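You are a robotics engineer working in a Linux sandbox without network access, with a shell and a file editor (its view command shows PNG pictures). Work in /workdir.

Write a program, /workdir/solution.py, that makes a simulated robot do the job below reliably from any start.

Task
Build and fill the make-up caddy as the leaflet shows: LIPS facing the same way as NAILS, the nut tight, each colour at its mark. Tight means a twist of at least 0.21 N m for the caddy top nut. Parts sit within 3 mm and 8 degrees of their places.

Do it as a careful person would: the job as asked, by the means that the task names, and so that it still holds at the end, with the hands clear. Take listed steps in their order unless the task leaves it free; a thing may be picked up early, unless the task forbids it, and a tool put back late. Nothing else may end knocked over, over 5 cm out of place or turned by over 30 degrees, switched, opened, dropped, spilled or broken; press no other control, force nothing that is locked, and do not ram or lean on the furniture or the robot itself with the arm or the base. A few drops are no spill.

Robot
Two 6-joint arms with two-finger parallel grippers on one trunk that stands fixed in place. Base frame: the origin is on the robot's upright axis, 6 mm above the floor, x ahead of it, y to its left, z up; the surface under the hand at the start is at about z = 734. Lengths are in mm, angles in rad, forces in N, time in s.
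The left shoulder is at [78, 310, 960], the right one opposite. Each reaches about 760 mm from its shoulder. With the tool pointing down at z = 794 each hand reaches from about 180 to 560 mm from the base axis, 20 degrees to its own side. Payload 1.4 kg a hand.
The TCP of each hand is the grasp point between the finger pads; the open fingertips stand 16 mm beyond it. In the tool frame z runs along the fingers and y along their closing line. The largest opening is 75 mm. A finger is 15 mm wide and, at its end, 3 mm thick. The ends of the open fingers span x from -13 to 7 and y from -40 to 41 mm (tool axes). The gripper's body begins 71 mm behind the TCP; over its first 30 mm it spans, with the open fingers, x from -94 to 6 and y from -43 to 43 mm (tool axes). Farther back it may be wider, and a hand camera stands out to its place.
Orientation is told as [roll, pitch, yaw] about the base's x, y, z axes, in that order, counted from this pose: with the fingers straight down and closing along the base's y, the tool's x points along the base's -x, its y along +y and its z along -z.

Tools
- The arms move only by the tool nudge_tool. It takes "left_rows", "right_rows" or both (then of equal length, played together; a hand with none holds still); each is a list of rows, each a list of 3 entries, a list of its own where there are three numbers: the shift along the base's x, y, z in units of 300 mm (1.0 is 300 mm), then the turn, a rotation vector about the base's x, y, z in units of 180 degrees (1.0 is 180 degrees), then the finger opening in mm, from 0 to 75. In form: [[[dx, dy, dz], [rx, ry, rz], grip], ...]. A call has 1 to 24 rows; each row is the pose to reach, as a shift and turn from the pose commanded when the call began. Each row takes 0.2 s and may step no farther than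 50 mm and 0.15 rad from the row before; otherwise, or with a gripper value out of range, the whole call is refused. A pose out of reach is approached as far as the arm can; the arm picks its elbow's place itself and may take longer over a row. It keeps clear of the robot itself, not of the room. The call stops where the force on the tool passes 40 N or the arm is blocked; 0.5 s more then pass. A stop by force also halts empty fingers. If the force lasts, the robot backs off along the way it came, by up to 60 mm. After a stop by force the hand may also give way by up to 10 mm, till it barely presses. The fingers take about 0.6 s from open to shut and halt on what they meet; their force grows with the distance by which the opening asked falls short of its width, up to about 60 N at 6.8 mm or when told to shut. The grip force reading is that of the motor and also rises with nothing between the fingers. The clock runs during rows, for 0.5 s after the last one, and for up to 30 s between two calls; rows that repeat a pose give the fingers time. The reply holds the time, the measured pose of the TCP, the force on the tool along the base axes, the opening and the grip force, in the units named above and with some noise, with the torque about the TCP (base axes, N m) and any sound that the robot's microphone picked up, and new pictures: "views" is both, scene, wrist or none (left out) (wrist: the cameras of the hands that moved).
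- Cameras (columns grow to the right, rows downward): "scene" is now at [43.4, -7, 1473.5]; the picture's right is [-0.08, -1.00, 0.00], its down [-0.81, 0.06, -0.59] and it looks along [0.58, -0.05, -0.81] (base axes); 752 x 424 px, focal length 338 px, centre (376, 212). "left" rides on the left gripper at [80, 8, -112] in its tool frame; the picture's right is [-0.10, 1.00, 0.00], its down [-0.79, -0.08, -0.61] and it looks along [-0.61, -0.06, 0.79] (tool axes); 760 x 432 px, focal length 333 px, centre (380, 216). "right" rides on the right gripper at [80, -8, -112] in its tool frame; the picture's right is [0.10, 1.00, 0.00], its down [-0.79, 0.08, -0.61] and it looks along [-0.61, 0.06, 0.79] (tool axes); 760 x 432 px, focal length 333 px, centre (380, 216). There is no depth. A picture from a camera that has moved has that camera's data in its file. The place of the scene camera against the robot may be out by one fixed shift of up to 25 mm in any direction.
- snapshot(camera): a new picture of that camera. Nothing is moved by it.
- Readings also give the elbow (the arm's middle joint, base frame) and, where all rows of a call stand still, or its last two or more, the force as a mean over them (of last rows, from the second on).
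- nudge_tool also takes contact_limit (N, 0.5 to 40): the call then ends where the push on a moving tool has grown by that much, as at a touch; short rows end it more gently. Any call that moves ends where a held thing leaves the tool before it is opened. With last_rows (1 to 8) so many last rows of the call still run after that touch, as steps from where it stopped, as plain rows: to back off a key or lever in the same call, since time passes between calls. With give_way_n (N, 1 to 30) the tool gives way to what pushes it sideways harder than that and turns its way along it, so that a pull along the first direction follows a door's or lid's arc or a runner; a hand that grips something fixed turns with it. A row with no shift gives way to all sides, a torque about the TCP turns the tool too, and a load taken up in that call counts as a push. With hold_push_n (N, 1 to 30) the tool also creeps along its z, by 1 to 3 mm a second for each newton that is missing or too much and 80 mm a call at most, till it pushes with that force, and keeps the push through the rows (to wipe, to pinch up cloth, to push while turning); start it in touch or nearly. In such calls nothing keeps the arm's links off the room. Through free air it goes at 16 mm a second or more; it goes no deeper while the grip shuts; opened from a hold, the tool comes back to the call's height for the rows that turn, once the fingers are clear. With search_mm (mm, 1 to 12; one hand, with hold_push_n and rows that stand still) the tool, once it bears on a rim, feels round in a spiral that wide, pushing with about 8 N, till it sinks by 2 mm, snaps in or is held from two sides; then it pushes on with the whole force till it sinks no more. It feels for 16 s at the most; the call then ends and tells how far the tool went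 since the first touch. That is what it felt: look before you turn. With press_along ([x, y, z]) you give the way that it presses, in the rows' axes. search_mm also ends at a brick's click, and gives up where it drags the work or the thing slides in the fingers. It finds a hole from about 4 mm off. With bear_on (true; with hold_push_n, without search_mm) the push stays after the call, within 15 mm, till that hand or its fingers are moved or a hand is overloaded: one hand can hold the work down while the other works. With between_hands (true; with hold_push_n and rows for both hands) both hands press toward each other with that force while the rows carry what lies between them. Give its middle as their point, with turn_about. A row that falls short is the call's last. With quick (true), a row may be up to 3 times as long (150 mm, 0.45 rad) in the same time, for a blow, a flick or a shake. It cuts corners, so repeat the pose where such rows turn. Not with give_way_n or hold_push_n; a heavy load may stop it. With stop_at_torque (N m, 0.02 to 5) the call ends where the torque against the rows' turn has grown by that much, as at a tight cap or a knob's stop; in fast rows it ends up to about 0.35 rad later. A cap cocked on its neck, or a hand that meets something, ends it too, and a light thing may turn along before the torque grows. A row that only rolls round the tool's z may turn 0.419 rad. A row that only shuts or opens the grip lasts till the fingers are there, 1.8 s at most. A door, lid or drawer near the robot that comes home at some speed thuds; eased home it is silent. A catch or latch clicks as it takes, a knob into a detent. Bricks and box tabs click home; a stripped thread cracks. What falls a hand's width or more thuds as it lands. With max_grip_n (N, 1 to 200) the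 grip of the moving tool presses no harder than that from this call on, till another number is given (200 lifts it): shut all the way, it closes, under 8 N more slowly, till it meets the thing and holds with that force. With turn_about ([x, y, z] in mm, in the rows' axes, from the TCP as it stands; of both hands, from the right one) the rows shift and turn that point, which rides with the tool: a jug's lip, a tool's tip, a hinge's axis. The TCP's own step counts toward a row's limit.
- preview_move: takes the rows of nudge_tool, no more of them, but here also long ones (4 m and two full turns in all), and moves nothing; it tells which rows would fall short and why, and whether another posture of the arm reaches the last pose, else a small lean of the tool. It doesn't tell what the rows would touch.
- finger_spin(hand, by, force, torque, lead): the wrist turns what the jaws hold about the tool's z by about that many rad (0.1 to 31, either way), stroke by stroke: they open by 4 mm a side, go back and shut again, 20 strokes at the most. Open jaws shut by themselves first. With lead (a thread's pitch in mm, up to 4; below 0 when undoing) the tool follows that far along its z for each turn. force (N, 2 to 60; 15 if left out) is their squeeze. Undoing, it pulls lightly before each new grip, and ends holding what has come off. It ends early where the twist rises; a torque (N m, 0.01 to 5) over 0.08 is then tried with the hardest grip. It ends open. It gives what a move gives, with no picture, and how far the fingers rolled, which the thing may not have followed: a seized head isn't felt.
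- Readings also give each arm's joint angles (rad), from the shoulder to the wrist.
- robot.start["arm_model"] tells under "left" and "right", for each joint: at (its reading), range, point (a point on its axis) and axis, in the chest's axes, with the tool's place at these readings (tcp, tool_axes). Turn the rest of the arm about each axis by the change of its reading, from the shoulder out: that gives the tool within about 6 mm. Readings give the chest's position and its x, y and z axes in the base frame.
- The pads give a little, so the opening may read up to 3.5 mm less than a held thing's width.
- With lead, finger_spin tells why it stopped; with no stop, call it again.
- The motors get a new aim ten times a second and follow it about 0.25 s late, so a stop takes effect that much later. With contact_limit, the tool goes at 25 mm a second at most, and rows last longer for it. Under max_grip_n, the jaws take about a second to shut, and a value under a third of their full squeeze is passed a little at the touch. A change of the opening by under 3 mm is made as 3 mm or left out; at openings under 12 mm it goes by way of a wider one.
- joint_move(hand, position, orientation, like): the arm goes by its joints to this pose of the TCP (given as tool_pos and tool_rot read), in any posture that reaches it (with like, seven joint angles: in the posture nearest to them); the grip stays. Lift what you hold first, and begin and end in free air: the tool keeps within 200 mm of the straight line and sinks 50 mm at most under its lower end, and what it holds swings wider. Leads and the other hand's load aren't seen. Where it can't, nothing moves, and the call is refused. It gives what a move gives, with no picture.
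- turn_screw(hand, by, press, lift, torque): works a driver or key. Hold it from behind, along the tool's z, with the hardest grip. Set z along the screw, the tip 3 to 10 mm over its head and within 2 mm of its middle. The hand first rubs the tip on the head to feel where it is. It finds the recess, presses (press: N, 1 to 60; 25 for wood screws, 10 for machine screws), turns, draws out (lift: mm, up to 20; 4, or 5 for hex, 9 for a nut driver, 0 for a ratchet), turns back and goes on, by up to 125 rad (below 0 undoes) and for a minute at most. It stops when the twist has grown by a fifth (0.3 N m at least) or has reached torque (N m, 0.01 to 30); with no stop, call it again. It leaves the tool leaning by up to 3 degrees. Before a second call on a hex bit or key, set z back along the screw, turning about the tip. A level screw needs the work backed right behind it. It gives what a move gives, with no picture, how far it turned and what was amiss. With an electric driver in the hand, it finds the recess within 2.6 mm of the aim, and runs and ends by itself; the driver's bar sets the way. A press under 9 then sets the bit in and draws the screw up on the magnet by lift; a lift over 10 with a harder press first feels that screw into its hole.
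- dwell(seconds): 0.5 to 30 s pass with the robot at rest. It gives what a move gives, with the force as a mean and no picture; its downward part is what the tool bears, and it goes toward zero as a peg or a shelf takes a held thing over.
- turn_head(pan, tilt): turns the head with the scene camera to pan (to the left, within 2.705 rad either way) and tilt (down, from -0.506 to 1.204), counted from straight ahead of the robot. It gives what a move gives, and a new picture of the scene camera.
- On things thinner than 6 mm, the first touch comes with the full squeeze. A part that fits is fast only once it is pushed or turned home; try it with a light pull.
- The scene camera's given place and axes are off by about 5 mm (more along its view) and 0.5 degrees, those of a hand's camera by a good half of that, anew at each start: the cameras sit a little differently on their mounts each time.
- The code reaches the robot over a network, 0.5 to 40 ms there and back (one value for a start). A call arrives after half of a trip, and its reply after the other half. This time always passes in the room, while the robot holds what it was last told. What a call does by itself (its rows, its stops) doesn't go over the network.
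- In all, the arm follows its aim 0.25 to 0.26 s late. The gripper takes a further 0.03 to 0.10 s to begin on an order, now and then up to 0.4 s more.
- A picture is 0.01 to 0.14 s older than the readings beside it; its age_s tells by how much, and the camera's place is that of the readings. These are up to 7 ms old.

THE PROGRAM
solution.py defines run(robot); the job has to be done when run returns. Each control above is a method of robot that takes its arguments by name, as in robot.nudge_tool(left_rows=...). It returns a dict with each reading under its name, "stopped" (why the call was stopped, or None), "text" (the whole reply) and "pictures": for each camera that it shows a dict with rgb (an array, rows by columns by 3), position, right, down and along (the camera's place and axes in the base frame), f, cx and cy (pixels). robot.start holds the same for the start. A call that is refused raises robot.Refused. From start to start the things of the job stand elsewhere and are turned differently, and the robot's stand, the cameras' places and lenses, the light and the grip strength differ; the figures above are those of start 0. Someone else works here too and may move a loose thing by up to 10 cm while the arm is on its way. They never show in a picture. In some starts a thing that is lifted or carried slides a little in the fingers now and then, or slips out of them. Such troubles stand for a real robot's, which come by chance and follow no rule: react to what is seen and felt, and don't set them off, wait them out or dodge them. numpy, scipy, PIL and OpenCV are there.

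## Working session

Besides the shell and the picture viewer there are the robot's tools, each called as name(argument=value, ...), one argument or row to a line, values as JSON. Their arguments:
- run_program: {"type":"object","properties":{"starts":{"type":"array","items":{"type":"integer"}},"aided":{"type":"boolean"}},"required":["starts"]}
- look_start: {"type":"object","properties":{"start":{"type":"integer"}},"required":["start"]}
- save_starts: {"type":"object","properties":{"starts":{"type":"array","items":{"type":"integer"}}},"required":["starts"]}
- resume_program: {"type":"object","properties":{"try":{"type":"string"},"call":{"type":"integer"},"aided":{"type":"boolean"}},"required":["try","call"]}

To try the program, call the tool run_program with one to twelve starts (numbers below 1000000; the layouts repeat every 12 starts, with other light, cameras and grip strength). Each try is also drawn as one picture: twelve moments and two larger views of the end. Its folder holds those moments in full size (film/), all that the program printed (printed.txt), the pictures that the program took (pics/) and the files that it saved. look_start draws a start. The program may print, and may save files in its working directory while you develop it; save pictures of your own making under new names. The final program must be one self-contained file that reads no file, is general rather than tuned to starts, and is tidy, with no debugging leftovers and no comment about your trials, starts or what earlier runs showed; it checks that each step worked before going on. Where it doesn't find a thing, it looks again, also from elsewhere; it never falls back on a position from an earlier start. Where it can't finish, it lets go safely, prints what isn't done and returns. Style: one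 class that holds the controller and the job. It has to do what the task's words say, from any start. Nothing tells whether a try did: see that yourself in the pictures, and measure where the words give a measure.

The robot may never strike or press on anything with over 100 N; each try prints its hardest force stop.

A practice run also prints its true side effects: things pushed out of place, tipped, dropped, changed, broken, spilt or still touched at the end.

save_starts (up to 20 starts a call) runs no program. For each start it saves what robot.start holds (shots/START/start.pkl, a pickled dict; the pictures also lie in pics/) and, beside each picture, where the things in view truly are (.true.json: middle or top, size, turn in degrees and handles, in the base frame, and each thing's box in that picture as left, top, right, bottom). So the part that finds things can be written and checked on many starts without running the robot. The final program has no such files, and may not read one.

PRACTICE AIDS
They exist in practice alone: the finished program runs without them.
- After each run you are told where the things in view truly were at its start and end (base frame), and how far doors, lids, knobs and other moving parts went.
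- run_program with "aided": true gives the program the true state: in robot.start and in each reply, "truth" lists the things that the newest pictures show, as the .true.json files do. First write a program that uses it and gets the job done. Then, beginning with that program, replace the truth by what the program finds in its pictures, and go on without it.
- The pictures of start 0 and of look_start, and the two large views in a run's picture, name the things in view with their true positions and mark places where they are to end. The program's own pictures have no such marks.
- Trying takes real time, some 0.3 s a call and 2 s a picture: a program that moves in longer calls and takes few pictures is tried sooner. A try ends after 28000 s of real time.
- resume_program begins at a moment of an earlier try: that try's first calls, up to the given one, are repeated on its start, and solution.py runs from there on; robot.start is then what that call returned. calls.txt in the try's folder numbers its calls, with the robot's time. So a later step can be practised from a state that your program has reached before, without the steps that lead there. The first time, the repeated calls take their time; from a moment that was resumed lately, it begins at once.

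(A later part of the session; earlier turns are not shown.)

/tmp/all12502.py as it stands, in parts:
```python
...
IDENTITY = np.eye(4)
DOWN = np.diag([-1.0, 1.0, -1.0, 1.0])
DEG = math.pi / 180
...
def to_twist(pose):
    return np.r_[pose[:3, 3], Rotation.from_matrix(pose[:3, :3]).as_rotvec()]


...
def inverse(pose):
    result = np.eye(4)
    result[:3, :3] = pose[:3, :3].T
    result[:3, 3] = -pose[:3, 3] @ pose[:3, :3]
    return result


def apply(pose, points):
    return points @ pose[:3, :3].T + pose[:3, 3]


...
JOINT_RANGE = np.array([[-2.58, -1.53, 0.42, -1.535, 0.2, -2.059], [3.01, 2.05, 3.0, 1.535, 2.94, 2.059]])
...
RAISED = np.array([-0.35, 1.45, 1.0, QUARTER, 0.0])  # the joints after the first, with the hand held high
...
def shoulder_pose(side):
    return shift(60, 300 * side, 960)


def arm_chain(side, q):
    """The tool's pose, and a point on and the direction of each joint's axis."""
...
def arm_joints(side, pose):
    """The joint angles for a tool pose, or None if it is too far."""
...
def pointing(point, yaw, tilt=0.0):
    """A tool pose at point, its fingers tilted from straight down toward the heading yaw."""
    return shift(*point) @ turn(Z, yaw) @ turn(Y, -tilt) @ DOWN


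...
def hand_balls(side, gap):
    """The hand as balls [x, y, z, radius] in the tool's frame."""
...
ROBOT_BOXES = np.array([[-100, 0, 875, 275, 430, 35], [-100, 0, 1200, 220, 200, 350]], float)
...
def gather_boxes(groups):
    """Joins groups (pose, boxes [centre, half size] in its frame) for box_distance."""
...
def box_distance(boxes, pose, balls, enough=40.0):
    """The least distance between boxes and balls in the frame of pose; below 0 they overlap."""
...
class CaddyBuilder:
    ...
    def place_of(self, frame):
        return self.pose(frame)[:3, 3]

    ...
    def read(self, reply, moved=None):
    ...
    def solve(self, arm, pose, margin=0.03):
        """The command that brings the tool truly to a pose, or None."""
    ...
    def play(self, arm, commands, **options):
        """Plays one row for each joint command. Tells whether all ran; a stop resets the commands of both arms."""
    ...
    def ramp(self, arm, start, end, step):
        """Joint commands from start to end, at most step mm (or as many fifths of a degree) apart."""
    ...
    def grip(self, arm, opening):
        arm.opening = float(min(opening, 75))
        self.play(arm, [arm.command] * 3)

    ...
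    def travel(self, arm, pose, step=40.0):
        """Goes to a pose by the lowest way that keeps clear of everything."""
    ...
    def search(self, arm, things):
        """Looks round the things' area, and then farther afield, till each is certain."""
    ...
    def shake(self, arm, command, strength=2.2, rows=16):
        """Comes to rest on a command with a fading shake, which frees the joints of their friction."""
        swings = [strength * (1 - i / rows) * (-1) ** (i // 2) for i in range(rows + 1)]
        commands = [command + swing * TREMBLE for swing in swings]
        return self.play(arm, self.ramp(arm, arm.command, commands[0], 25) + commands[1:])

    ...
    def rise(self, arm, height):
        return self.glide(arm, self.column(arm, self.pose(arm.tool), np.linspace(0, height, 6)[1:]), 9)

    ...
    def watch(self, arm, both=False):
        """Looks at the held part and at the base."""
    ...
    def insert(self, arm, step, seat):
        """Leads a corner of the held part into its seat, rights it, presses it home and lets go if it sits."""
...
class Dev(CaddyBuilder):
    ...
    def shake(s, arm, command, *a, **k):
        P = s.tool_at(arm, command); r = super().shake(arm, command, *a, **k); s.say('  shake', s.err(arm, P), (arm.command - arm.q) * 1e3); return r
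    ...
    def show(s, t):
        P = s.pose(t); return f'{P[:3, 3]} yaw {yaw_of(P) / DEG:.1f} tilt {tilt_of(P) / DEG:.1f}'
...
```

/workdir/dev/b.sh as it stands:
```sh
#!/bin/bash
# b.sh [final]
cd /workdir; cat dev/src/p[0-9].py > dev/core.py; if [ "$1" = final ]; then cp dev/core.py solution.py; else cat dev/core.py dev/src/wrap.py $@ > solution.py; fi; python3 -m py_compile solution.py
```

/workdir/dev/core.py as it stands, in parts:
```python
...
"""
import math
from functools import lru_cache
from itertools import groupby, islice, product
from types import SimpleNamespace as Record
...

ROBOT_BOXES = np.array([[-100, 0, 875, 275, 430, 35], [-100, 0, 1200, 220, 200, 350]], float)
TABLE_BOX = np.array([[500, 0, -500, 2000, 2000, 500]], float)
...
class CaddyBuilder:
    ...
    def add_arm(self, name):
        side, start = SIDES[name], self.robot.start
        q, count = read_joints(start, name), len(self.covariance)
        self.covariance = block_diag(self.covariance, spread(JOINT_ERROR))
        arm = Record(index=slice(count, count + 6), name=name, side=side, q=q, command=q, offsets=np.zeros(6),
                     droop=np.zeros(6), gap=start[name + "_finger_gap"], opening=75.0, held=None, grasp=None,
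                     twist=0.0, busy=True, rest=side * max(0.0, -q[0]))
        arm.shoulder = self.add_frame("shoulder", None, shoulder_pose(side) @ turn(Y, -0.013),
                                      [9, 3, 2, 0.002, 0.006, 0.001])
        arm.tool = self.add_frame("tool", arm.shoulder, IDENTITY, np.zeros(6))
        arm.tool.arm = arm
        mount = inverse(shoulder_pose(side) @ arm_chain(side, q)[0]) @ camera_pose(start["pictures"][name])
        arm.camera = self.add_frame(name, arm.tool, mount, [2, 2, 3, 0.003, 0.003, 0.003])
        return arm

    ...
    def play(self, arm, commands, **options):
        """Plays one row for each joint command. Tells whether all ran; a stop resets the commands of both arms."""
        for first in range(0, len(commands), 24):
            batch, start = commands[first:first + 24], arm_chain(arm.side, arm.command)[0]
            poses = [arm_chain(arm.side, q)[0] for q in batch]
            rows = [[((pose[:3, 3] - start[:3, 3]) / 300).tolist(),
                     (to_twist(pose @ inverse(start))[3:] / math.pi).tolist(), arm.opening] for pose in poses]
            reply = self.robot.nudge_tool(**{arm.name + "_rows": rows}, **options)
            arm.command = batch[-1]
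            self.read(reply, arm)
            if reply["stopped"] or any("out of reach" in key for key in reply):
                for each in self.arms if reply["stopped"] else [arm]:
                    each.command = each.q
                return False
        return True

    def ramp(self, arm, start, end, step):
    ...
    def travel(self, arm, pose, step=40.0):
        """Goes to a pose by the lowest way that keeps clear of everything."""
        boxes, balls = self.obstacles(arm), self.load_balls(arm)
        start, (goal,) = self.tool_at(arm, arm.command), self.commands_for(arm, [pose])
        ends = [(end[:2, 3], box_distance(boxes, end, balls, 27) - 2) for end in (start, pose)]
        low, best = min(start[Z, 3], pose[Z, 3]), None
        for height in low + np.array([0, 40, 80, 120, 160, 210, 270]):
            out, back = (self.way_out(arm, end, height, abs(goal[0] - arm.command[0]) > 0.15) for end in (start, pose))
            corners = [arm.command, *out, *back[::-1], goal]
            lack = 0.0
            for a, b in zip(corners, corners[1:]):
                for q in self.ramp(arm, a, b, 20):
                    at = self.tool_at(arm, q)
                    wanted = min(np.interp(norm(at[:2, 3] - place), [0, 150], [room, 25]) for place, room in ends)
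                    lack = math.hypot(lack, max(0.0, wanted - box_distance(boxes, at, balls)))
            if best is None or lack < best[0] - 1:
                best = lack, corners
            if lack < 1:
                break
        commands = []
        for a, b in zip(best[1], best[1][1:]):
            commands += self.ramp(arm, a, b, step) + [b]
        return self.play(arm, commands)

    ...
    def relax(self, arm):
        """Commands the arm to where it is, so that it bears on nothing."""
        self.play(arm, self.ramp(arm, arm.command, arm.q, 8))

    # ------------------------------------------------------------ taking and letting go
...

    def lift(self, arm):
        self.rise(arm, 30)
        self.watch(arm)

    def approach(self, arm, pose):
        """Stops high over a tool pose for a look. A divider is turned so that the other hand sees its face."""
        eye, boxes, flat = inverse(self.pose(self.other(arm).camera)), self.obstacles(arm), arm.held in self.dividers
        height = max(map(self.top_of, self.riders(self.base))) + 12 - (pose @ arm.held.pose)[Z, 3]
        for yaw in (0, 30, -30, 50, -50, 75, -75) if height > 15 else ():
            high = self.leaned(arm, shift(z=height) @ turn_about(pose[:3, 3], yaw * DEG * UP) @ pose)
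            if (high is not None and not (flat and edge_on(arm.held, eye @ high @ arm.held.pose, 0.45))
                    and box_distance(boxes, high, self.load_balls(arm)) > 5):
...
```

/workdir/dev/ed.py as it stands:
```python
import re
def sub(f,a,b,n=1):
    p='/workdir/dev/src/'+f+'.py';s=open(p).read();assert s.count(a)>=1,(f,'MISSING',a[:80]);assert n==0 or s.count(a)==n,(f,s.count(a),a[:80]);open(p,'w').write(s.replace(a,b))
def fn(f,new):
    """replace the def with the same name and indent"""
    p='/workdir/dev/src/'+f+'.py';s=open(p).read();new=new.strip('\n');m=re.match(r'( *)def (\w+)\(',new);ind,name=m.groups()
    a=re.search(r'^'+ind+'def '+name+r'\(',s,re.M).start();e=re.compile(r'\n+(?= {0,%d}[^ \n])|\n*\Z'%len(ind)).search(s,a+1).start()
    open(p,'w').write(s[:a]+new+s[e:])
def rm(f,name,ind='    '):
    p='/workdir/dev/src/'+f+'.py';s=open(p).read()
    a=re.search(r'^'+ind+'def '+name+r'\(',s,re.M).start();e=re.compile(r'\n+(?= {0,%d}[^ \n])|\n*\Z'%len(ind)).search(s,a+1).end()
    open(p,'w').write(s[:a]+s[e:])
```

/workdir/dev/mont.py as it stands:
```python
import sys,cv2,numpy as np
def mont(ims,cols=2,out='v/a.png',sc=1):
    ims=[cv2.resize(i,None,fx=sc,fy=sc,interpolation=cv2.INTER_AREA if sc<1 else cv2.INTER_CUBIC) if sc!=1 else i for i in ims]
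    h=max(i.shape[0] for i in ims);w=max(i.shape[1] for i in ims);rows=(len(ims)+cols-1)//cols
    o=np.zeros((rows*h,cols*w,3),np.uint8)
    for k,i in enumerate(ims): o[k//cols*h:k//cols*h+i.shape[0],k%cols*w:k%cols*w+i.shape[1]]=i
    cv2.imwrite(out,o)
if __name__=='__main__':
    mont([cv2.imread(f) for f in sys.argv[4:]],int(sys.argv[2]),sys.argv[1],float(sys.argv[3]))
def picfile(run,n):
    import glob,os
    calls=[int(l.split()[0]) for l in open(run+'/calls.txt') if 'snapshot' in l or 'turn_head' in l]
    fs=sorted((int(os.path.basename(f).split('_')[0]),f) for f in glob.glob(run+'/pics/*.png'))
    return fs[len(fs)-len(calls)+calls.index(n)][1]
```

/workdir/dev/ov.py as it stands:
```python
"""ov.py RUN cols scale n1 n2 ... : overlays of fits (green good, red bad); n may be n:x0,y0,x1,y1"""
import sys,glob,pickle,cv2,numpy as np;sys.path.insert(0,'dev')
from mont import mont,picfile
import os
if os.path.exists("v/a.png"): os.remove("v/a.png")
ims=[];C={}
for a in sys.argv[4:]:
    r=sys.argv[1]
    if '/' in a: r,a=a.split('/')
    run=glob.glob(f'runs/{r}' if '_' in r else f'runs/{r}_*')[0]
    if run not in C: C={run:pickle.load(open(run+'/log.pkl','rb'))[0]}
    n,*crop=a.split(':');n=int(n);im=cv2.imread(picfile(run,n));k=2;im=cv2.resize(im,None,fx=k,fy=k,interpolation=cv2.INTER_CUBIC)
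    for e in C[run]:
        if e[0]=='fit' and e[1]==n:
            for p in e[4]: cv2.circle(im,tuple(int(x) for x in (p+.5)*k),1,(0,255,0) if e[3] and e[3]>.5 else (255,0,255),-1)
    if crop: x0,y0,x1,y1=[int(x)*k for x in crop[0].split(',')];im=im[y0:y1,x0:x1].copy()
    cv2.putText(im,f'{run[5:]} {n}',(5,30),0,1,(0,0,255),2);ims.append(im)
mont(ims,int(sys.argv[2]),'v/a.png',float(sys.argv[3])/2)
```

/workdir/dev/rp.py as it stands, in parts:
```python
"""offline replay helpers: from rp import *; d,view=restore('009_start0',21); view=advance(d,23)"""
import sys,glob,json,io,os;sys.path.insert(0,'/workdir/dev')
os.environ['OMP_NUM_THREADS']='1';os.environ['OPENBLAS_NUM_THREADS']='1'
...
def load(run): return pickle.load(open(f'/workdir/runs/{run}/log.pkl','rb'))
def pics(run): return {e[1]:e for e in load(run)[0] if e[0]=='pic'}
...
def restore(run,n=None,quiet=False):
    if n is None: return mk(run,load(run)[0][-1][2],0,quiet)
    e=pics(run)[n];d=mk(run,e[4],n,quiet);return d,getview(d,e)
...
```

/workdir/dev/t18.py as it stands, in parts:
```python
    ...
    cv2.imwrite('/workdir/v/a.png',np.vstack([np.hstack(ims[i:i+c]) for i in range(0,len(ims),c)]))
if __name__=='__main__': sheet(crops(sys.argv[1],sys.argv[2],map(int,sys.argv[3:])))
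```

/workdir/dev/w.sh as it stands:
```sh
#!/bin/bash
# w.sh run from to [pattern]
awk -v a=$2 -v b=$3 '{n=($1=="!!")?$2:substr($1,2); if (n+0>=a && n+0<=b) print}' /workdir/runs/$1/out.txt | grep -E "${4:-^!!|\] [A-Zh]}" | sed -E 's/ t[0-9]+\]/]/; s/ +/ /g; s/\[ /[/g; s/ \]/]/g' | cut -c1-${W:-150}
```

View /workdir/v/a.png

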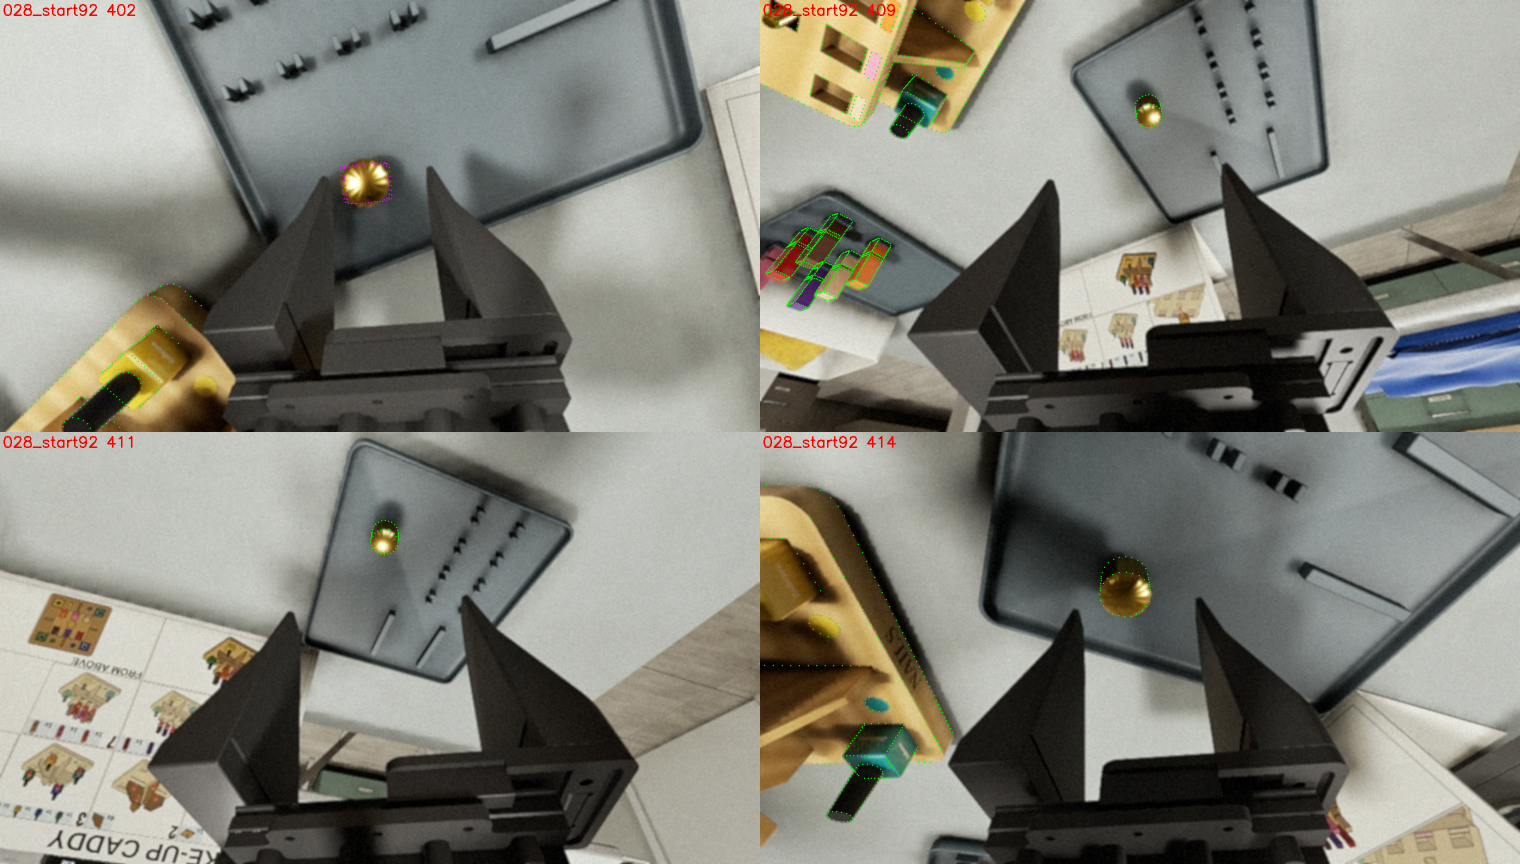

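```bash
cd /workdir; cat > dev/x5.py <<'E'

def run(robot):
    d = Dev(robot); a = d.arms[0]
    def jm(q):
        pose = shoulder_pose(a.side) @ arm_chain(a.side, q)[0] @ DOWN
        t = d.robot.t
        try:
            r = d.robot.joint_move(hand=a.name, position=pose[:3, 3].tolist(), orientation=Rotation.from_matrix(pose[:3, :3]).as_euler("xyz").tolist(), like=np.insert(q, 2, 0).tolist())
            q0 = a.q; d.read(r, a); a.command = q
            print('jm', d.robot.t - t, (a.q - q0) * 1e3, (q - a.q) * 1e3, r['stopped'], a.gap)
        except robot.Refused as e: print('refused', e)
    def sh(tag): d.shake(a, a.command); print(tag, (a.command - a.q) * 1e3)
    sh('start')
    P = pointing((400, 250, 950), 0, 0.3)
    d.travel(a, P); d.grip(a, 30); sh('moved')
    jm(a.command); sh('after jm same')
    for k in range(3):
        d.robot.nudge_tool(left_rows=[[[.05, .03, 0], [0.01, 0, 0.01], 30]])
        sh('mismatch')
        jm(a.q if k else a.command); sh('after jm')
    d.travel(a, pointing((330, 0, 900), 0, 0.8)); sh('near')
    d.play(a, d.ramp(a, a.command, d.solve(a, pointing((260, 0, 850), 0, 0.8)), 15)); print([v for k, v in d.robot.last.items() if 'reach' in k])
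    jm(a.q)
    d.travel(a, P); sh('back')
    for x in (330, 310, 290, 270):
        g = d.solve(a, pointing((x, 0, 870), 0, 0.8)); s = arm_chain(1, a.command)[0]; p = arm_chain(1, g)[0]
        r = robot.preview_move(left_rows=[[((p[:3, 3] - s[:3, 3]) / 300).tolist(), (to_twist(p @ inverse(s))[3:] / math.pi).tolist(), 30]]); print(x, r)
E
dev/b.sh dev/x5.py
```

```text
(no output)
```

run_program(
  starts=[86],
)

```text
start 86: the program ran to its end; ended at 59 s after 28 calls; force stops 0; side effects: none; picture: runs/029_start86/film.png
truly, at the start (base frame, mm): caddy base middle [492.0, 21.0, 796.0], turned -158.0 degrees; caddy divider middle [388.0, 367.0, 783.0], turned -84.0 degrees; caddy divider middle [423.0, 370.0, 783.0], turned -84.0 degrees; caddy divider middle [458.0, 374.0, 783.0], turned -84.0 degrees; caddy divider middle [493.0, 378.0, 783.0], turned -84.0 degrees; teal nail varnish middle [634.0, -260.0, 777.0], turned -76.0 degrees; yellow nail varnish middle [624.0, -161.0, 777.0], turned -96.0 degrees; blue nail varnish middle [688.0, -305.0, 777.0], turned -69.0 degrees; green nail varnish middle [678.0, -205.0, 777.0], turned -89.0 degrees; caddy top tier middle [580.0, 343.0, 761.0], turned -99.0 degrees; beige square lipstick middle [557.0, -242.0, 777.0], turned -84.0 degrees; pink square lipstick middle [503.0, -313.0, 777.0], turned -84.0 degrees; orange square lipstick middle [550.0, -178.0, 777.0], turned -84.0 degrees; red square lipstick middle [497.0, -248.0, 777.0], turned -84.0 degrees; purple square lipstick middle [563.0, -307.0, 777.0], turned -84.0 degrees; brown square lipstick middle [490.0, -184.0, 777.0], turned -84.0 degrees
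truly, at the end (base frame, mm): caddy base middle [492.0, 21.0, 796.0], turned -158.0 degrees; caddy divider middle [388.0, 367.0, 783.0], turned -84.0 degrees; caddy divider middle [423.0, 370.0, 783.0], turned -84.0 degrees; caddy divider middle [458.0, 374.0, 783.0], turned -84.0 degrees; caddy divider middle [493.0, 378.0, 783.0], turned -84.0 degrees; teal nail varnish middle [634.0, -260.0, 777.0], turned -76.0 degrees; yellow nail varnish middle [624.0, -161.0, 777.0], turned -96.0 degrees; blue nail varnish middle [688.0, -305.0, 777.0], turned -69.0 degrees; green nail varnish middle [678.0, -205.0, 777.0], turned -89.0 degrees; caddy top tier middle [580.0, 343.0, 761.0], turned -99.0 degrees; beige square lipstick middle [557.0, -242.0, 777.0], turned -84.0 degrees; pink square lipstick middle [503.0, -313.0, 777.0], turned -84.0 degrees; orange square lipstick middle [550.0, -178.0, 777.0], turned -84.0 degrees; red square lipstick middle [497.0, -248.0, 777.0], turned -84.0 degrees; purple square lipstick middle [563.0, -307.0, 777.0], turned -84.0 degrees; brown square lipstick middle [490.0, -184.0, 777.0], turned -84.0 degrees
start [-1.  -0.2 -1.1  0.8 -0.3  2.6]
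moved [-0.2 -1.  -3.9  0.3 -1.6  0.5]
jm 0.7999999999999989 [2.1 0.4 0.  0.7 2.3 2. ] [-2.3 -1.4 -3.9 -0.5 -3.9 -1.5] None 30.3
after jm same [ 1.1 -4.3 -3.7 -0.4  0.9  1.2]
mismatch [ 15.  -59.2  65.4 -12.2 -35.1  -4.3]
jm 0.8000000000000007 [ 13.5 -43.2  53.7  -2.3 -21.   -0.1] [  1.6 -16.   11.7  -9.9 -14.1  -4.2] None 30.3
after jm [-0.2 -0.9  0.2 -0.8  0.2  0.7]
mismatch [ 14.5 -60.   66.7 -16.3 -35.3  -6. ]
jm 0.6999999999999993 [ 0.8  0.1  0.2  0.  -0.   0.4] [-0.8 -0.1 -0.2 -0.   0.  -0.4] None 30.3
after jm [-0.5 -2.3 -5.9  2.3 -0.2  0.5]
mismatch [ 15.5 -59.5  72.7 -19.1 -32.3  -6.1]
jm 0.7000000000000028 [ 1.4  2.3 -2.1  1.5  1.4 -0.6] [-1.4 -2.3  2.1 -1.5 -1.4  0.6] None 30.3
after jm [-1.7 -3.6 -1.9  1.6  1.   0.3]
near [ 1.4 -2.8 -3.3 -2.1 -0.3  0.5]
[]
jm 0.7000000000000028 [-1.2  0.  -1.   1.5 -0.9  0.2] [ 1.2 -0.   1.  -1.5  0.9 -0.2] None 30.3
back [ 0.1 -1.6 -1.4  0.6  1.4 -1.2]
330 {'stopped': None, 'text': 'every row is in reach', 'every row is in reach': '', 'pictures': {}}
310 {'stopped': None, 'text': 'every row is in reach', 'every row is in reach': '', 'pictures': {}}
290 {'stopped': None, 'text': 'every row is in reach', 'every row is in reach': '', 'pictures': {}}
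270 {'stopped': None, 'text': 'every row is in reach', 'every row is in reach': '', 'pictures': {}}
```

```bash
cd /workdir; cat > dev/x5.py <<'E'

def run(robot):
    d = Dev(robot); rng = np.random.default_rng(0); R = []
    for a in d.arms:
        d.play(a, d.ramp(a, a.command, np.r_[-.9, RAISED], 45))
    for a in d.arms:
        home = a.command
        d.play(a, d.ramp(a, a.command, d.solve(a, pointing((430, 100 * a.side, 900), 0, 0.5)), 45))
        s = arm_chain(a.side, a.command)[0]
        n = 0
        while n < (700 if a.side > 0 else 200):
            y = a.side * rng.uniform(-230, 450); z = rng.uniform(745, 920); yaw = rng.uniform(-3.14, 3.14) if rng.random() < .4 else rng.uniform(-1.4, 1.4); tilt = rng.uniform(0, 1.15)
            Q = [(x, arm_joints(a.side, inverse(shoulder_pose(a.side)) @ pointing((x, y, z), yaw, tilt))) for x in range(420, 180, -10)]
            Q = [(x, q) for x, q in Q if q is not None and (q > JOINT_RANGE[0] + .03).all() and (q < JOINT_RANGE[1] - .03).all()]
            if len(Q) < 6: continue
            P = [arm_chain(a.side, q)[0] for x, q in Q]; n += 1
            r = robot.preview_move(**{a.name + '_rows': [[((p[:3, 3] - s[:3, 3]) / 300).tolist(), (to_twist(p @ inverse(s))[3:] / math.pi).tolist(), 40] for p in P]})
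            R.append((a.side, y, z, yaw, tilt, Q, r['text']))
        d.play(a, d.ramp(a, a.command, home, 45))
    pickle.dump(R, open('body.pkl', 'wb'))
    print([r[-1] for r in R if 'body' in r[-1]][:2])
E
dev/b.sh dev/x5.py
```

```text
(no output)
```

run_program(
  starts=[86],
)

```text
start 86: the program ran to its end; ended at 49 s after 906 calls; force stops 0; side effects: none; picture: runs/030_start86/film.png
truly, at the start (base frame, mm): caddy base middle [492.0, 21.0, 796.0], turned -158.0 degrees; caddy divider middle [388.0, 367.0, 783.0], turned -84.0 degrees; caddy divider middle [423.0, 370.0, 783.0], turned -84.0 degrees; caddy divider middle [458.0, 374.0, 783.0], turned -84.0 degrees; caddy divider middle [493.0, 378.0, 783.0], turned -84.0 degrees; teal nail varnish middle [634.0, -260.0, 777.0], turned -76.0 degrees; yellow nail varnish middle [624.0, -161.0, 777.0], turned -96.0 degrees; blue nail varnish middle [688.0, -305.0, 777.0], turned -69.0 degrees; green nail varnish middle [678.0, -205.0, 777.0], turned -89.0 degrees; caddy top tier middle [580.0, 343.0, 761.0], turned -99.0 degrees; beige square lipstick middle [557.0, -242.0, 777.0], turned -84.0 degrees; pink square lipstick middle [503.0, -313.0, 777.0], turned -84.0 degrees; orange square lipstick middle [550.0, -178.0, 777.0], turned -84.0 degrees; red square lipstick middle [497.0, -248.0, 777.0], turned -84.0 degrees; purple square lipstick middle [563.0, -307.0, 777.0], turned -84.0 degrees; brown square lipstick middle [490.0, -184.0, 777.0], turned -84.0 degrees
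truly, at the end (base frame, mm): caddy base middle [492.0, 21.0, 796.0], turned -158.0 degrees; caddy divider middle [388.0, 367.0, 783.0], turned -84.0 degrees; caddy divider middle [423.0, 370.0, 783.0], turned -84.0 degrees; caddy divider middle [458.0, 374.0, 783.0], turned -84.0 degrees; caddy divider middle [493.0, 378.0, 783.0], turned -84.0 degrees; teal nail varnish middle [634.0, -260.0, 777.0], turned -76.0 degrees; yellow nail varnish middle [624.0, -161.0, 777.0], turned -96.0 degrees; blue nail varnish middle [688.0, -305.0, 777.0], turned -69.0 degrees; green nail varnish middle [678.0, -205.0, 777.0], turned -89.0 degrees; caddy top tier middle [580.0, 343.0, 761.0], turned -99.0 degrees; beige square lipstick middle [557.0, -242.0, 777.0], turned -84.0 degrees; pink square lipstick middle [503.0, -313.0, 777.0], turned -84.0 degrees; orange square lipstick middle [550.0, -178.0, 777.0], turned -84.0 degrees; red square lipstick middle [497.0, -248.0, 777.0], turned -84.0 degrees; purple square lipstick middle [563.0, -307.0, 777.0], turned -84.0 degrees; brown square lipstick middle [490.0, -184.0, 777.0], turned -84.0 degrees
["left hand would fall short: row 16, 17, 18, 19, 20, 21, 22, 23, 24 (row 16: the arm would meet the robot's body; short by 9.0 mm and 0.0 rad; no clear posture reaches the last pose from here)", "left hand would fall short: row 20, 21, 22, 23, 24 (row 20: the arm would meet the robot's body; short by 4.0 mm and 0.0 rad; no clear posture reaches the last pose from here)"]
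```

```bash
cd /workdir; cat > dev/t34.py <<'E'
import sys,re; sys.path.insert(0,'/workdir/dev')
from rp import *
R=pickle.load(open('/workdir/runs/030_start86/body.pkl','rb'))
S=[]  # side,q,hit,first
for side,y,z,yaw,tilt,Q,t in R:
    if 'every row' in t: bad=set()
    elif 'body' in t: bad=set(map(int,re.search(r'short: row ([\d, ]+)',t).group(1).replace(',',' ').split()))
    else: continue
    if 1 in bad: continue
    f=min(bad) if bad else 99
    for k,(x,q) in enumerate(Q):
        if k+1<=f: S.append((side,q,k+1==f,x,y,z,yaw,tilt))
if __name__=='__main__':
    import collections; print(collections.Counter(re.sub(r'[\d., ]+',' ',r[-1])[:110] for r in R))
    H=[s for s in S if s[2]]; print(len(S),len(H))
    B=gather_boxes([(IDENTITY,ROBOT_BOXES)])
    for s in H[:45]:
        tool,j,_=arm_chain(s[0],s[1]); sp=shoulder_pose(s[0]); T=sp@tool
        print(s[0],np.array(s[3:6]).round(),round(s[6]/DEG),round(s[7]/DEG),'cam',apply(T,np.array([89,8*s[0],-123.])).round(),'j4',apply(sp,j[3]).round(),'j5',apply(sp,j[4]).round(),round(box_distance(B,T,hand_balls(s[0],40),200)))
E
python3 dev/t34.py
```

```text
Counter({"left hand would fall short: row (row : the arm would meet the robot's body; short by mm and rad; no clear post": 441, 'every row is in reach': 341, "right hand would fall short: row (row : the arm would meet the robot's body; short by mm and rad; no clear pos": 116, 'left hand would fall short: row (row : joint at its end ( is at the shoulder); short by mm and rad; another po': 1, 'left hand would fall short: row (row : the arm would meet the other arm; short by mm and rad; no clear posture': 1})
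16631 556
1 [270. 159. 801.] -26 26 cam [153. 224. 873.] j4 [ 214.  191. 1037.] j5 [241. 173. 970.] -44
1 [230. 305. 787.] -71 22 cam [195. 430. 867.] j4 [ 218.  325. 1031.] j5 [223. 326. 958.] -2
1 [ 200. -128.  824.] -43 3 cam [135. -56. 941.] j4 [ 223. -147. 1066.] j5 [ 225. -151.  992.] -12
1 [280.  45. 780.] 29 20 cam [167.  -8. 866.] j4 [ 265.   41. 1025.] j5 [267.  38. 951.] -30
1 [200. 227. 780.] -22 7 cam [107. 272. 891.] j4 [ 214.  222. 1024.] j5 [222. 218. 950.] -41
1 [210. 285. 832.] 46 27 cam [110. 194. 900.] j4 [ 169.  264. 1072.] j5 [ 184.  259. 1000.] -32
1 [190. 269. 869.] -62 48 cam [126. 406. 886.] j4 [ 150.  355. 1087.] j5 [ 145.  352. 1013.] -46
1 [230. 136. 822.] -74 48 cam [195. 284. 838.] j4 [ 163.  248. 1025.] j5 [203. 227. 966.] -11
1 [200. 146. 849.] -57 27 cam [133. 263. 919.] j4 [ 158.  199. 1084.] j5 [ 181.  176. 1017.] -24
1 [200. 322. 862.] 68 49 cam [137. 185. 875.] j4 [ 178.  223. 1076.] j5 [ 164.  232. 1004.] -57
1 [250. 355. 788.] 61 47 cam [170. 227. 807.] j4 [ 182.  279. 1004.] j5 [206. 275. 934.] -12
1 [ 310. -116.  814.] 10 38 cam [ 165. -133.  856.] j4 [ 238. -116. 1045.] j5 [ 243. -128.  972.] -32
1 [240. -98. 837.] -66 65 cam [186.  42. 809.] j4 [159.  83. 980.] j5 [186.  22. 948.] -15
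1 [260. -13. 778.] -49 38 cam [170. 103. 820.] j4 [192.  77. 994.] j5 [215.  39. 936.] -11
1 [210. 201. 832.] 63 21 cam [144.  92. 915.] j4 [ 206.  181. 1077.] j5 [ 202.  185. 1003.] -18
1 [200. 253. 826.] 46 6 cam [124. 185. 938.] j4 [ 214.  273. 1069.] j5 [218. 272. 996.] -18
1 [190. 164. 780.] -2 65 cam [ 41. 176. 750.] j4 [ 58. 170. 963.] j5 [ 58. 168. 889.] -77
1 [280.  30. 802.] 45 32 cam [175. -64. 859.] j4 [ 250.  -16. 1039.] j5 [244.  -6. 966.] -22
1 [220. 313. 801.] -44 24 cam [131. 410. 878.] j4 [ 184.  328. 1043.] j5 [201. 332. 971.] -42
1 [190.  54. 840.] -33 0 cam [120. 110. 963.] j4 [ 227.   30. 1080.] j5 [ 227.   30. 1006.] -22
1 [210. 438. 893.] 77 64 cam [168. 294. 866.] j4 [ 141.  307. 1067.] j5 [ 181.  310. 1005.] -29
1 [310. 113. 877.] -4 57 cam [159. 131. 869.] j4 [ 164.  162. 1057.] j5 [ 195.  120. 1004.] -38
1 [190. 247. 796.] 11 6 cam [ 89. 235. 909.] j4 [ 209.  254. 1040.] j5 [215. 252. 967.] -23
1 [300.  36. 758.] -11 28 cam [168.  71. 825.] j4 [245.  66. 994.] j5 [262.  44. 925.] -7
1 [280. 169. 766.] 30 54 cam [144. 101. 766.] j4 [180. 121. 973.] j5 [185. 115. 899.] -34
1 [210. 380. 847.] 76 37 cam [167. 241. 891.] j4 [ 175.  313. 1077.] j5 [ 194.  315. 1006.] -30
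1 [210. 332. 838.] 80 23 cam [179. 205. 916.] j4 [ 198.  307. 1082.] j5 [ 206.  307. 1008.] -16
1 [ 310. -114.  814.] -10 39 cam [167. -81. 854.] j4 [ 229.  -74. 1038.] j5 [ 241. -102.  971.] -30
1 [ 200. -143.  872.] -111 57 cam [263.  -5. 865.] j4 [ 217.   10. 1052.] j5 [ 242.  -36. 1000.] -3
1 [230. 154. 830.] -66 46 cam [177. 295. 852.] j4 [ 153.  255. 1035.] j5 [195. 235. 977.] -20
1 [290.  -7. 776.] -22 22 cam [174.  48. 857.] j4 [ 257.   20. 1017.] j5 [271.   1. 946.] -23
1 [220. 412. 780.] -76 11 cam [202. 521. 884.] j4 [ 227.  402. 1025.] j5 [223. 400. 951.] -6
1 [ 290. -180.  788.] -17 65 cam [ 150. -129.  758.] j4 [151. -88. 947.] j5 [ 163. -141.  897.] -56
1 [200. 398. 772.] 31 9 cam [104. 349. 879.] j4 [ 205.  401. 1016.] j5 [215. 407. 943.] -53
1 [190. 329. 847.] -39 5 cam [118. 397. 963.] j4 [ 209.  310. 1091.] j5 [ 213.  310. 1017.] -18
1 [300. 264. 759.] 7 28 cam [164. 255. 826.] j4 [228. 265. 993.] j5 [261. 259. 927.] -8
1 [ 240. -202.  779.] -54 56 cam [158. -75. 774.] j4 [157. -52. 951.] j5 [ 173. -110.  908.] -46
1 [270. 329. 813.] 52 45 cam [171. 216. 838.] j4 [ 190.  268. 1031.] j5 [217. 261. 962.] -20
1 [230. 444. 791.] -52 39 cam [147. 565. 832.] j4 [ 198.  515. 1020.] j5 [188. 499. 949.] 4
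1 [260. 339. 881.] 21 23 cam [135. 300. 959.] j4 [ 207.  325. 1119.] j5 [ 236.  330. 1051.] 27
1 [250. 129. 785.] -53 38 cam [168. 250. 827.] j4 [ 174.  211. 1002.] j5 [209. 183. 943.] -13
1 [200. 134. 863.] -63 41 cam [139. 269. 897.] j4 [ 130.  234. 1074.] j5 [ 165.  202. 1017.] -35
1 [310.  51. 852.] 14 48 cam [161.  23. 868.] j4 [ 207.   48. 1066.] j5 [218.  29. 996.] -36
1 [210. 124. 826.] -97 46 cam [237. 272. 848.] j4 [ 199.  224. 1043.] j5 [221. 211. 973.] -11
1 [300. 243. 779.] 27 35 cam [169. 184. 829.] j4 [ 220.  228. 1009.] j5 [247. 216. 941.] -11
```

```bash
cd /workdir; cat > /tmp/a.py <<'E'
import sys; sys.path.insert(0,'/workdir/dev')
from t34 import *
H=[s for s in S if s[2]]
B=gather_boxes([(IDENTITY,ROBOT_BOXES)])
L=[]
for s in H:
    tool,j,_=arm_chain(s[0],s[1]); sp=shoulder_pose(s[0]); T=sp@tool
    L.append((round(box_distance(B,T,hand_balls(s[0],40),200)),s[0],np.array(s[3:6]).round(),round(s[6]/DEG),round(s[7]/DEG),'cam',apply(T,np.array([89,8*s[0],-123.])).round(),'j4',apply(sp,j[3]).round(),'j5',apply(sp,j[4]).round()))
L.sort(key=lambda l:-l[0])
for l in L[:28]: print(*l)
print(np.percentile([l[0] for l in L],[10,25,50,75,90,95]))
E
python3 /tmp/a.py
```

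```text
40 1 [260. 338. 896.] 24 24 cam [136. 291. 972.] j4 [ 205.  322. 1134.] j5 [ 234.  326. 1066.]
34 1 [260. 288. 895.] 6 26 cam [126. 282. 966.] j4 [ 195.  288. 1130.] j5 [ 227.  285. 1063.]
27 1 [260. 339. 881.] 21 23 cam [135. 300. 959.] j4 [ 207.  325. 1119.] j5 [ 236.  330. 1051.]
24 1 [350.  29. 747.] -37 66 cam [236. 125. 716.] j4 [197. 158. 886.] j5 [244. 109. 855.]
15 1 [230. 275. 838.] 10 8 cam [125. 264. 947.] j4 [ 240.  279. 1082.] j5 [ 250.  278. 1009.]
14 -1 [ 230. -363.  889.] -44 29 cam [ 125. -273.  952.] j4 [ 168. -326. 1122.] j5 [ 199. -333. 1055.]
13 1 [240. 345. 888.] 38 32 cam [124. 265. 945.] j4 [ 165.  310. 1117.] j5 [ 199.  313. 1052.]
9 1 [210. 190. 895.] -34 15 cam [117. 263. 992.] j4 [ 195.  202. 1139.] j5 [ 210.  190. 1067.]
8 1 [250. 269. 861.] -11 22 cam [125. 302. 940.] j4 [ 200.  278. 1100.] j5 [ 228.  274. 1031.]
8 1 [300. 395. 754.] 28 41 cam [166. 332. 788.] j4 [187. 343. 964.] j5 [233. 359. 908.]
7 1 [220. 349. 824.] 35 5 cam [134. 299. 939.] j4 [ 238.  364. 1068.] j5 [244. 366. 994.]
6 1 [ 310. -140.  746.] -11 35 cam [ 170. -106.  795.] j4 [ 240. -105.  976.] j5 [ 251. -130.  907.]
6 1 [310.  75. 747.] 1 37 cam [165.  80. 792.] j4 [227.  97. 974.] j5 [246.  74. 906.]
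5 1 [240. 349. 892.] -3 37 cam [ 96. 364. 937.] j4 [ 138.  335. 1113.] j5 [ 176.  352. 1052.]
5 1 [320.  -4. 776.] -5 49 cam [170.  18. 790.] j4 [205.  40. 981.] j5 [224.   5. 919.]
5 1 [230. 331. 827.] 21 8 cam [130. 301. 937.] j4 [ 241.  337. 1071.] j5 [250. 339. 998.]
4 1 [230. 444. 791.] -52 39 cam [147. 565. 832.] j4 [ 198.  515. 1020.] j5 [188. 499. 949.]
4 1 [230. 446. 774.] -48 28 cam [145. 553. 841.] j4 [ 208.  479. 1015.] j5 [205. 475. 941.]
4 -1 [ 220. -235.  830.] 5 10 cam [ 112. -252.  936.] j4 [ 223. -238. 1075.] j5 [ 235. -233. 1002.]
4 -1 [ 250. -235.  857.] 18 23 cam [ 129. -283.  936.] j4 [ 200. -252. 1096.] j5 [ 227. -242. 1027.]
3 1 [260. 254. 893.] -21 38 cam [127. 314. 935.] j4 [ 153.  285. 1110.] j5 [ 197.  278. 1051.]
3 1 [200. 228. 885.] -26 2 cam [ 119.  276. 1004.] j4 [ 231.  213. 1127.] j5 [ 233.  212. 1053.]
3 1 [300.  10. 750.] 32 34 cam [175. -58. 802.] j4 [252. -21. 986.] j5 [252. -20. 912.]
2 1 [ 310. -163.  752.] -10 36 cam [ 169. -130.  798.] j4 [ 238. -127.  981.] j5 [ 248. -152.  912.]
2 1 [230. 297. 770.] -94 10 cam [246. 405. 876.] j4 [ 228.  282. 1015.] j5 [229. 282. 941.]
2 -1 [ 210. -192.  847.] 16 14 cam [ 100. -232.  944.] j4 [ 198. -201. 1091.] j5 [ 212. -191. 1019.]
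1 1 [ 280. -155.  751.] -40 42 cam [172. -52. 783.] j4 [203. -61. 962.] j5 [ 220. -103.  904.]
1 -1 [ 220. -335.  915.] -42 48 cam [ 103. -240.  933.] j4 [ 117. -283. 1125.] j5 [ 151. -273. 1060.]
[-46.5 -30.  -20.  -11.8  -4.    0.2]
```

```bash
cd /workdir; python3 - <<'E'
import sys; sys.path.insert(0,'/workdir/dev')
from ed import *
sub('p1','import math\n','import math\nfrom contextlib import suppress\n')
sub('p4','''ROBOT_BOXES = np.array([[-100, 0, 875, 275, 430, 35], [-100, 0, 1200, 220, 200, 350]], float)''',
'''ROBOT_BOXES = np.array([[-100, 0, 868, 278, 430, 42], [-100, 0, 1200, 220, 200, 350],
                        [60, 300, 940, 65, 50, 45], [60, -300, 940, 65, 50, 45]], float)''')
sub('p4','twist=0.0, busy=True, rest','twist=0.0, busy=True, adrift=False, rest')
sub('p4','''                    each.command = each.q
                return False
        return True
''','''                    each.command, each.adrift = each.q, True
                return False
        return True

    def restate(self, arm):
        """Commands an arm outright to stay where it is, if a call that was cut short has left its command unsure."""
        if arm.adrift:
            command = np.clip(arm.q + arm.droop, *JOINT_RANGE)
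            pose = shoulder_pose(arm.side) @ arm_chain(arm.side, command)[0] @ DOWN
            angles = Rotation.from_matrix(pose[:3, :3]).as_euler("xyz")
            with suppress(self.robot.Refused):
                self.read(self.robot.joint_move(hand=arm.name, position=pose[:3, 3].tolist(),
                                                orientation=angles.tolist(), like=np.insert(command, 2, 0).tolist()))
                arm.command, arm.adrift = command, False
''')
sub('p4','''        """Goes to a pose by the lowest way that keeps clear of everything."""
''','''        """Goes to a pose by the lowest way that keeps clear of everything."""
        self.restate(arm)
''')
sub('p6','''        """Commands the arm to where it is, so that it bears on nothing."""
''','''        """Commands the arm to where it is, so that it bears on nothing."""
        self.restate(arm)
''')
fn('p7','''
    def lift(self, arm):
        """Lifts the held thing clear, making up for how far the arm sags under it."""
        goal = self.place_of(arm.tool)[Z] + (42 if arm.held is self.tier else 30)
        for _ in range(3):
            self.rise(arm, goal - self.place_of(arm.tool)[Z])
            if self.place_of(arm.tool)[Z] > goal - 7:
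                break
            arm.droop = np.clip(arm.command - arm.q, -0.05, 0.05)
        self.watch(arm)
''')
E
cat dev/t16.py; W=200 dev/w.sh 028_start88 275 330 '^!!|\] [A-Z]|hunt blue varnish True' | head -40;  python3 dev/ov.py 028_start88 2 1 283 285 288 290
```

```text
import sys; sys.path.insert(0,'/workdir/dev')
from t15 import *
C=list(cases())
def why(d,t):
    at=d.pose(t);opts=grasps(t.kind)+(low_grasps(t.kind) if has_fallen(at) else [])
    G=[('robot',(IDENTITY,ROBOT_BOXES)),('table',(d.pose(d.table),TABLE_BOX))]+[('fence',f) for f in d.fences]+[(x.name,(d.pose(x),x.shape.boxes)) for x in d.things if x.known and x is not t]
    G=[(n,gather_boxes([g])) for n,g in G]
    for arm in d.arms:
        R=[]
        for g in opts:
            p,_=d.grasp_pose(arm,t,at@g.pose)
            if p is not None:
                R.append(min((round(box_distance(b,p,hand_balls(arm.side,round(g.opening))),1),n) for n,b in G))
        print('   ',arm.name,len(R),sorted(R)[::-1][:3])
if __name__=='__main__':
  for j in (2,3,6,8,9,10,11,13,31,39,40):
    run,n,name,w=C[j];d,v,st,T=case(run,n,name);print(j,run,name,d.show(st.thing));why(d,st.thing)
[282] TOOK True 15.8 [-0.2 1.2 0.7 0.6 1.5 -0.1]
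[284] WATCH [102.5 -615.4 11.4] [0. 0.5 -9.2] inhand [-0.9 0.1 0.8 0.2 -1. 0.2] 15.8
[284] HOVER blue varnish [-1 -1]
!! 285 nudge_tool {'stopped': 'stopped in row 4 (right hand): the held thing left the tool; the commanded pose is now the measured one'}
[285] SETBACK blue varnish it slipped out of the fingers ['insert', 'hover', 'approach', 'watch']
[285] LOST blue varnish [710.2 -396.8 855.6] yaw 17.9 tilt 5.3
[292] hunt blue varnish True 0.89 [753.2 -382.6 760.] yaw 93.5 tilt 89.9
[294] RESTAGE blue varnish 0
[294] RESTAGED False
[294] DISLODGE blue varnish [754.1 -384. 760.4] yaw -87.4 tilt 90.3
[294] LOST blue varnish [754.1 -384. 760.4] yaw -87.4 tilt 90.3
[294] SETBACK blue varnish it cannot be taken where it seems to be ['dislodge']Traceback (most recent call last):
  File "/workdir/dev/ov.py", line 12, in <module>
    n,*crop=a.split(':');n=int(n);im=cv2.imread(picfile(run,n));k=2;im=cv2.resize(im,None,fx=k,fy=k,interpolation=cv2.INTER_CUBIC)
                                                ~~~~~~~^^^^^^^
  File "/workdir/dev/mont.py", line 14, in picfile
    return fs[len(fs)-len(calls)+calls.index(n)][1]
                                 ~~~~~~~~~~~^^^
ValueError: 283 is not in list
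```

```bash
cd /workdir; python3 dev/ov.py 028_start88 2 1 284 292 294; cat dev/t15.py; python3 - <<'E'
import sys
sys.path.insert(0,'/workdir/dev')
from rp import *
print([n for n in pics('028_start88') if 270<n<300])
d=restore('028_start88'); print([d.show(t) for t in d.trays+d.varnishes+d.lipsticks], d.place_of(d.table))
E
```

```text
import sys; sys.path.insert(0,'/workdir/dev')
from rp import *
import re
def cases(R='021',S=range(48,60)):
    for s in S:
        run=f'{R}_start{s}'
        L=open(f'/workdir/runs/{run}/out.txt').read().split('\n')
        for i,l in enumerate(L):
            m=re.match(r'\[(\d+) t\d+\] GAVEUP (.*)',l)
            if m:
                why=[x for x in L[:i] if 'SETBACK' in x][-1].split(m[2])[-1][:22]
                yield run,int(m[1]),m[2],why
def case(run,n,name):
    P=pics(run);k=max(x for x in P if x<=n)
    later=[x for x in P if x>n]
    d,v=restore(run,k,True);i=[st.done for st in d.steps].index(False)
    while d.steps[i].thing.name!=name: d.steps[i].done=True;i+=1
    d.observe(v)
    return d,v,d.steps[i],P[k][5]
if __name__=='__main__':
    ims=[];out=[]
    for j,(run,n,name,why) in enumerate(cases()):
        if j in (16,17,18,19,20,21,22,23,25,26,27,28,29,30,35,36,37): continue
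        d,v,st,T=case(run,n,name);t=st.thing;c=apply(d.pose(t),t.shape.centre)
        T=T['things'] if isinstance(T,dict) else T or []
        tt=min([x for x in T if t.kind in x['name'] or t.kind=='varnish' and 'nail' in x['name']],key=lambda x:norm(np.array(x['centre'])-c),default=None)
        print(j,run[-2:],n,name,why,'|',c.round(),'h',round(c[2]-d.place_of(d.table)[2],1),'tilt',round(tilt_of(d.pose(t))/DEG),'q',t.fit and round(t.fit.quality,2),'|',tt and (np.round(tt['centre']),tt.get('tilt',tt.get('tilt_deg'))))
        p=project(v,apply(d.relative(v.camera,t),t.shape.centre));x=int(np.clip(p[0]-100,0,560));y=int(np.clip(p[1]-75,0,282))
        im=draw(d,v,[t],2,(x,y,x+200,y+150));im=cv2.resize(im,(320,240),interpolation=cv2.INTER_AREA);cv2.putText(im,f'{j}',(5,20),0,.7,(0,0,255),2);ims.append(im)
    while len(ims)%5: ims.append(0*ims[0])
    cv2.imwrite('/workdir/v/a.png',np.vstack([np.hstack(ims[i:i+5]) for i in range(0,len(ims),5)]))
[272, 275, 278, 281, 284, 288, 290, 292, 294, 297, 299]
['[536.5 246.6 744.9] yaw 96.5 tilt 0.0', '[ 601.  -328.1  744.9] yaw 94.9 tilt 0.0', '[392.5 -14.5 753.6] yaw 27.1 tilt 1.0', '[ 754.6 -384.2  760.5] yaw -97.9 tilt 90.5', '[ 639.  -249.2  750.5] yaw 83.0 tilt 0.1', '[ 647.8 -349.1  750.4] yaw 13.2 tilt 0.1', '[ 570.7 -330.7  750.7] yaw 94.5 tilt 0.3', '[ 576.6 -396.   750.3] yaw 5.2 tilt 0.5', '[ 510.9 -336.1  750.6] yaw 4.9 tilt 0.6', '[ 516.4 -400.5  750.7] yaw 5.1 tilt 0.1', '[ 565.  -265.5  750.5] yaw 4.6 tilt 0.1', '[ 505.1 -270.7  750.5] yaw 4.7 tilt 0.1'] [  0.    0.  744.9]
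```

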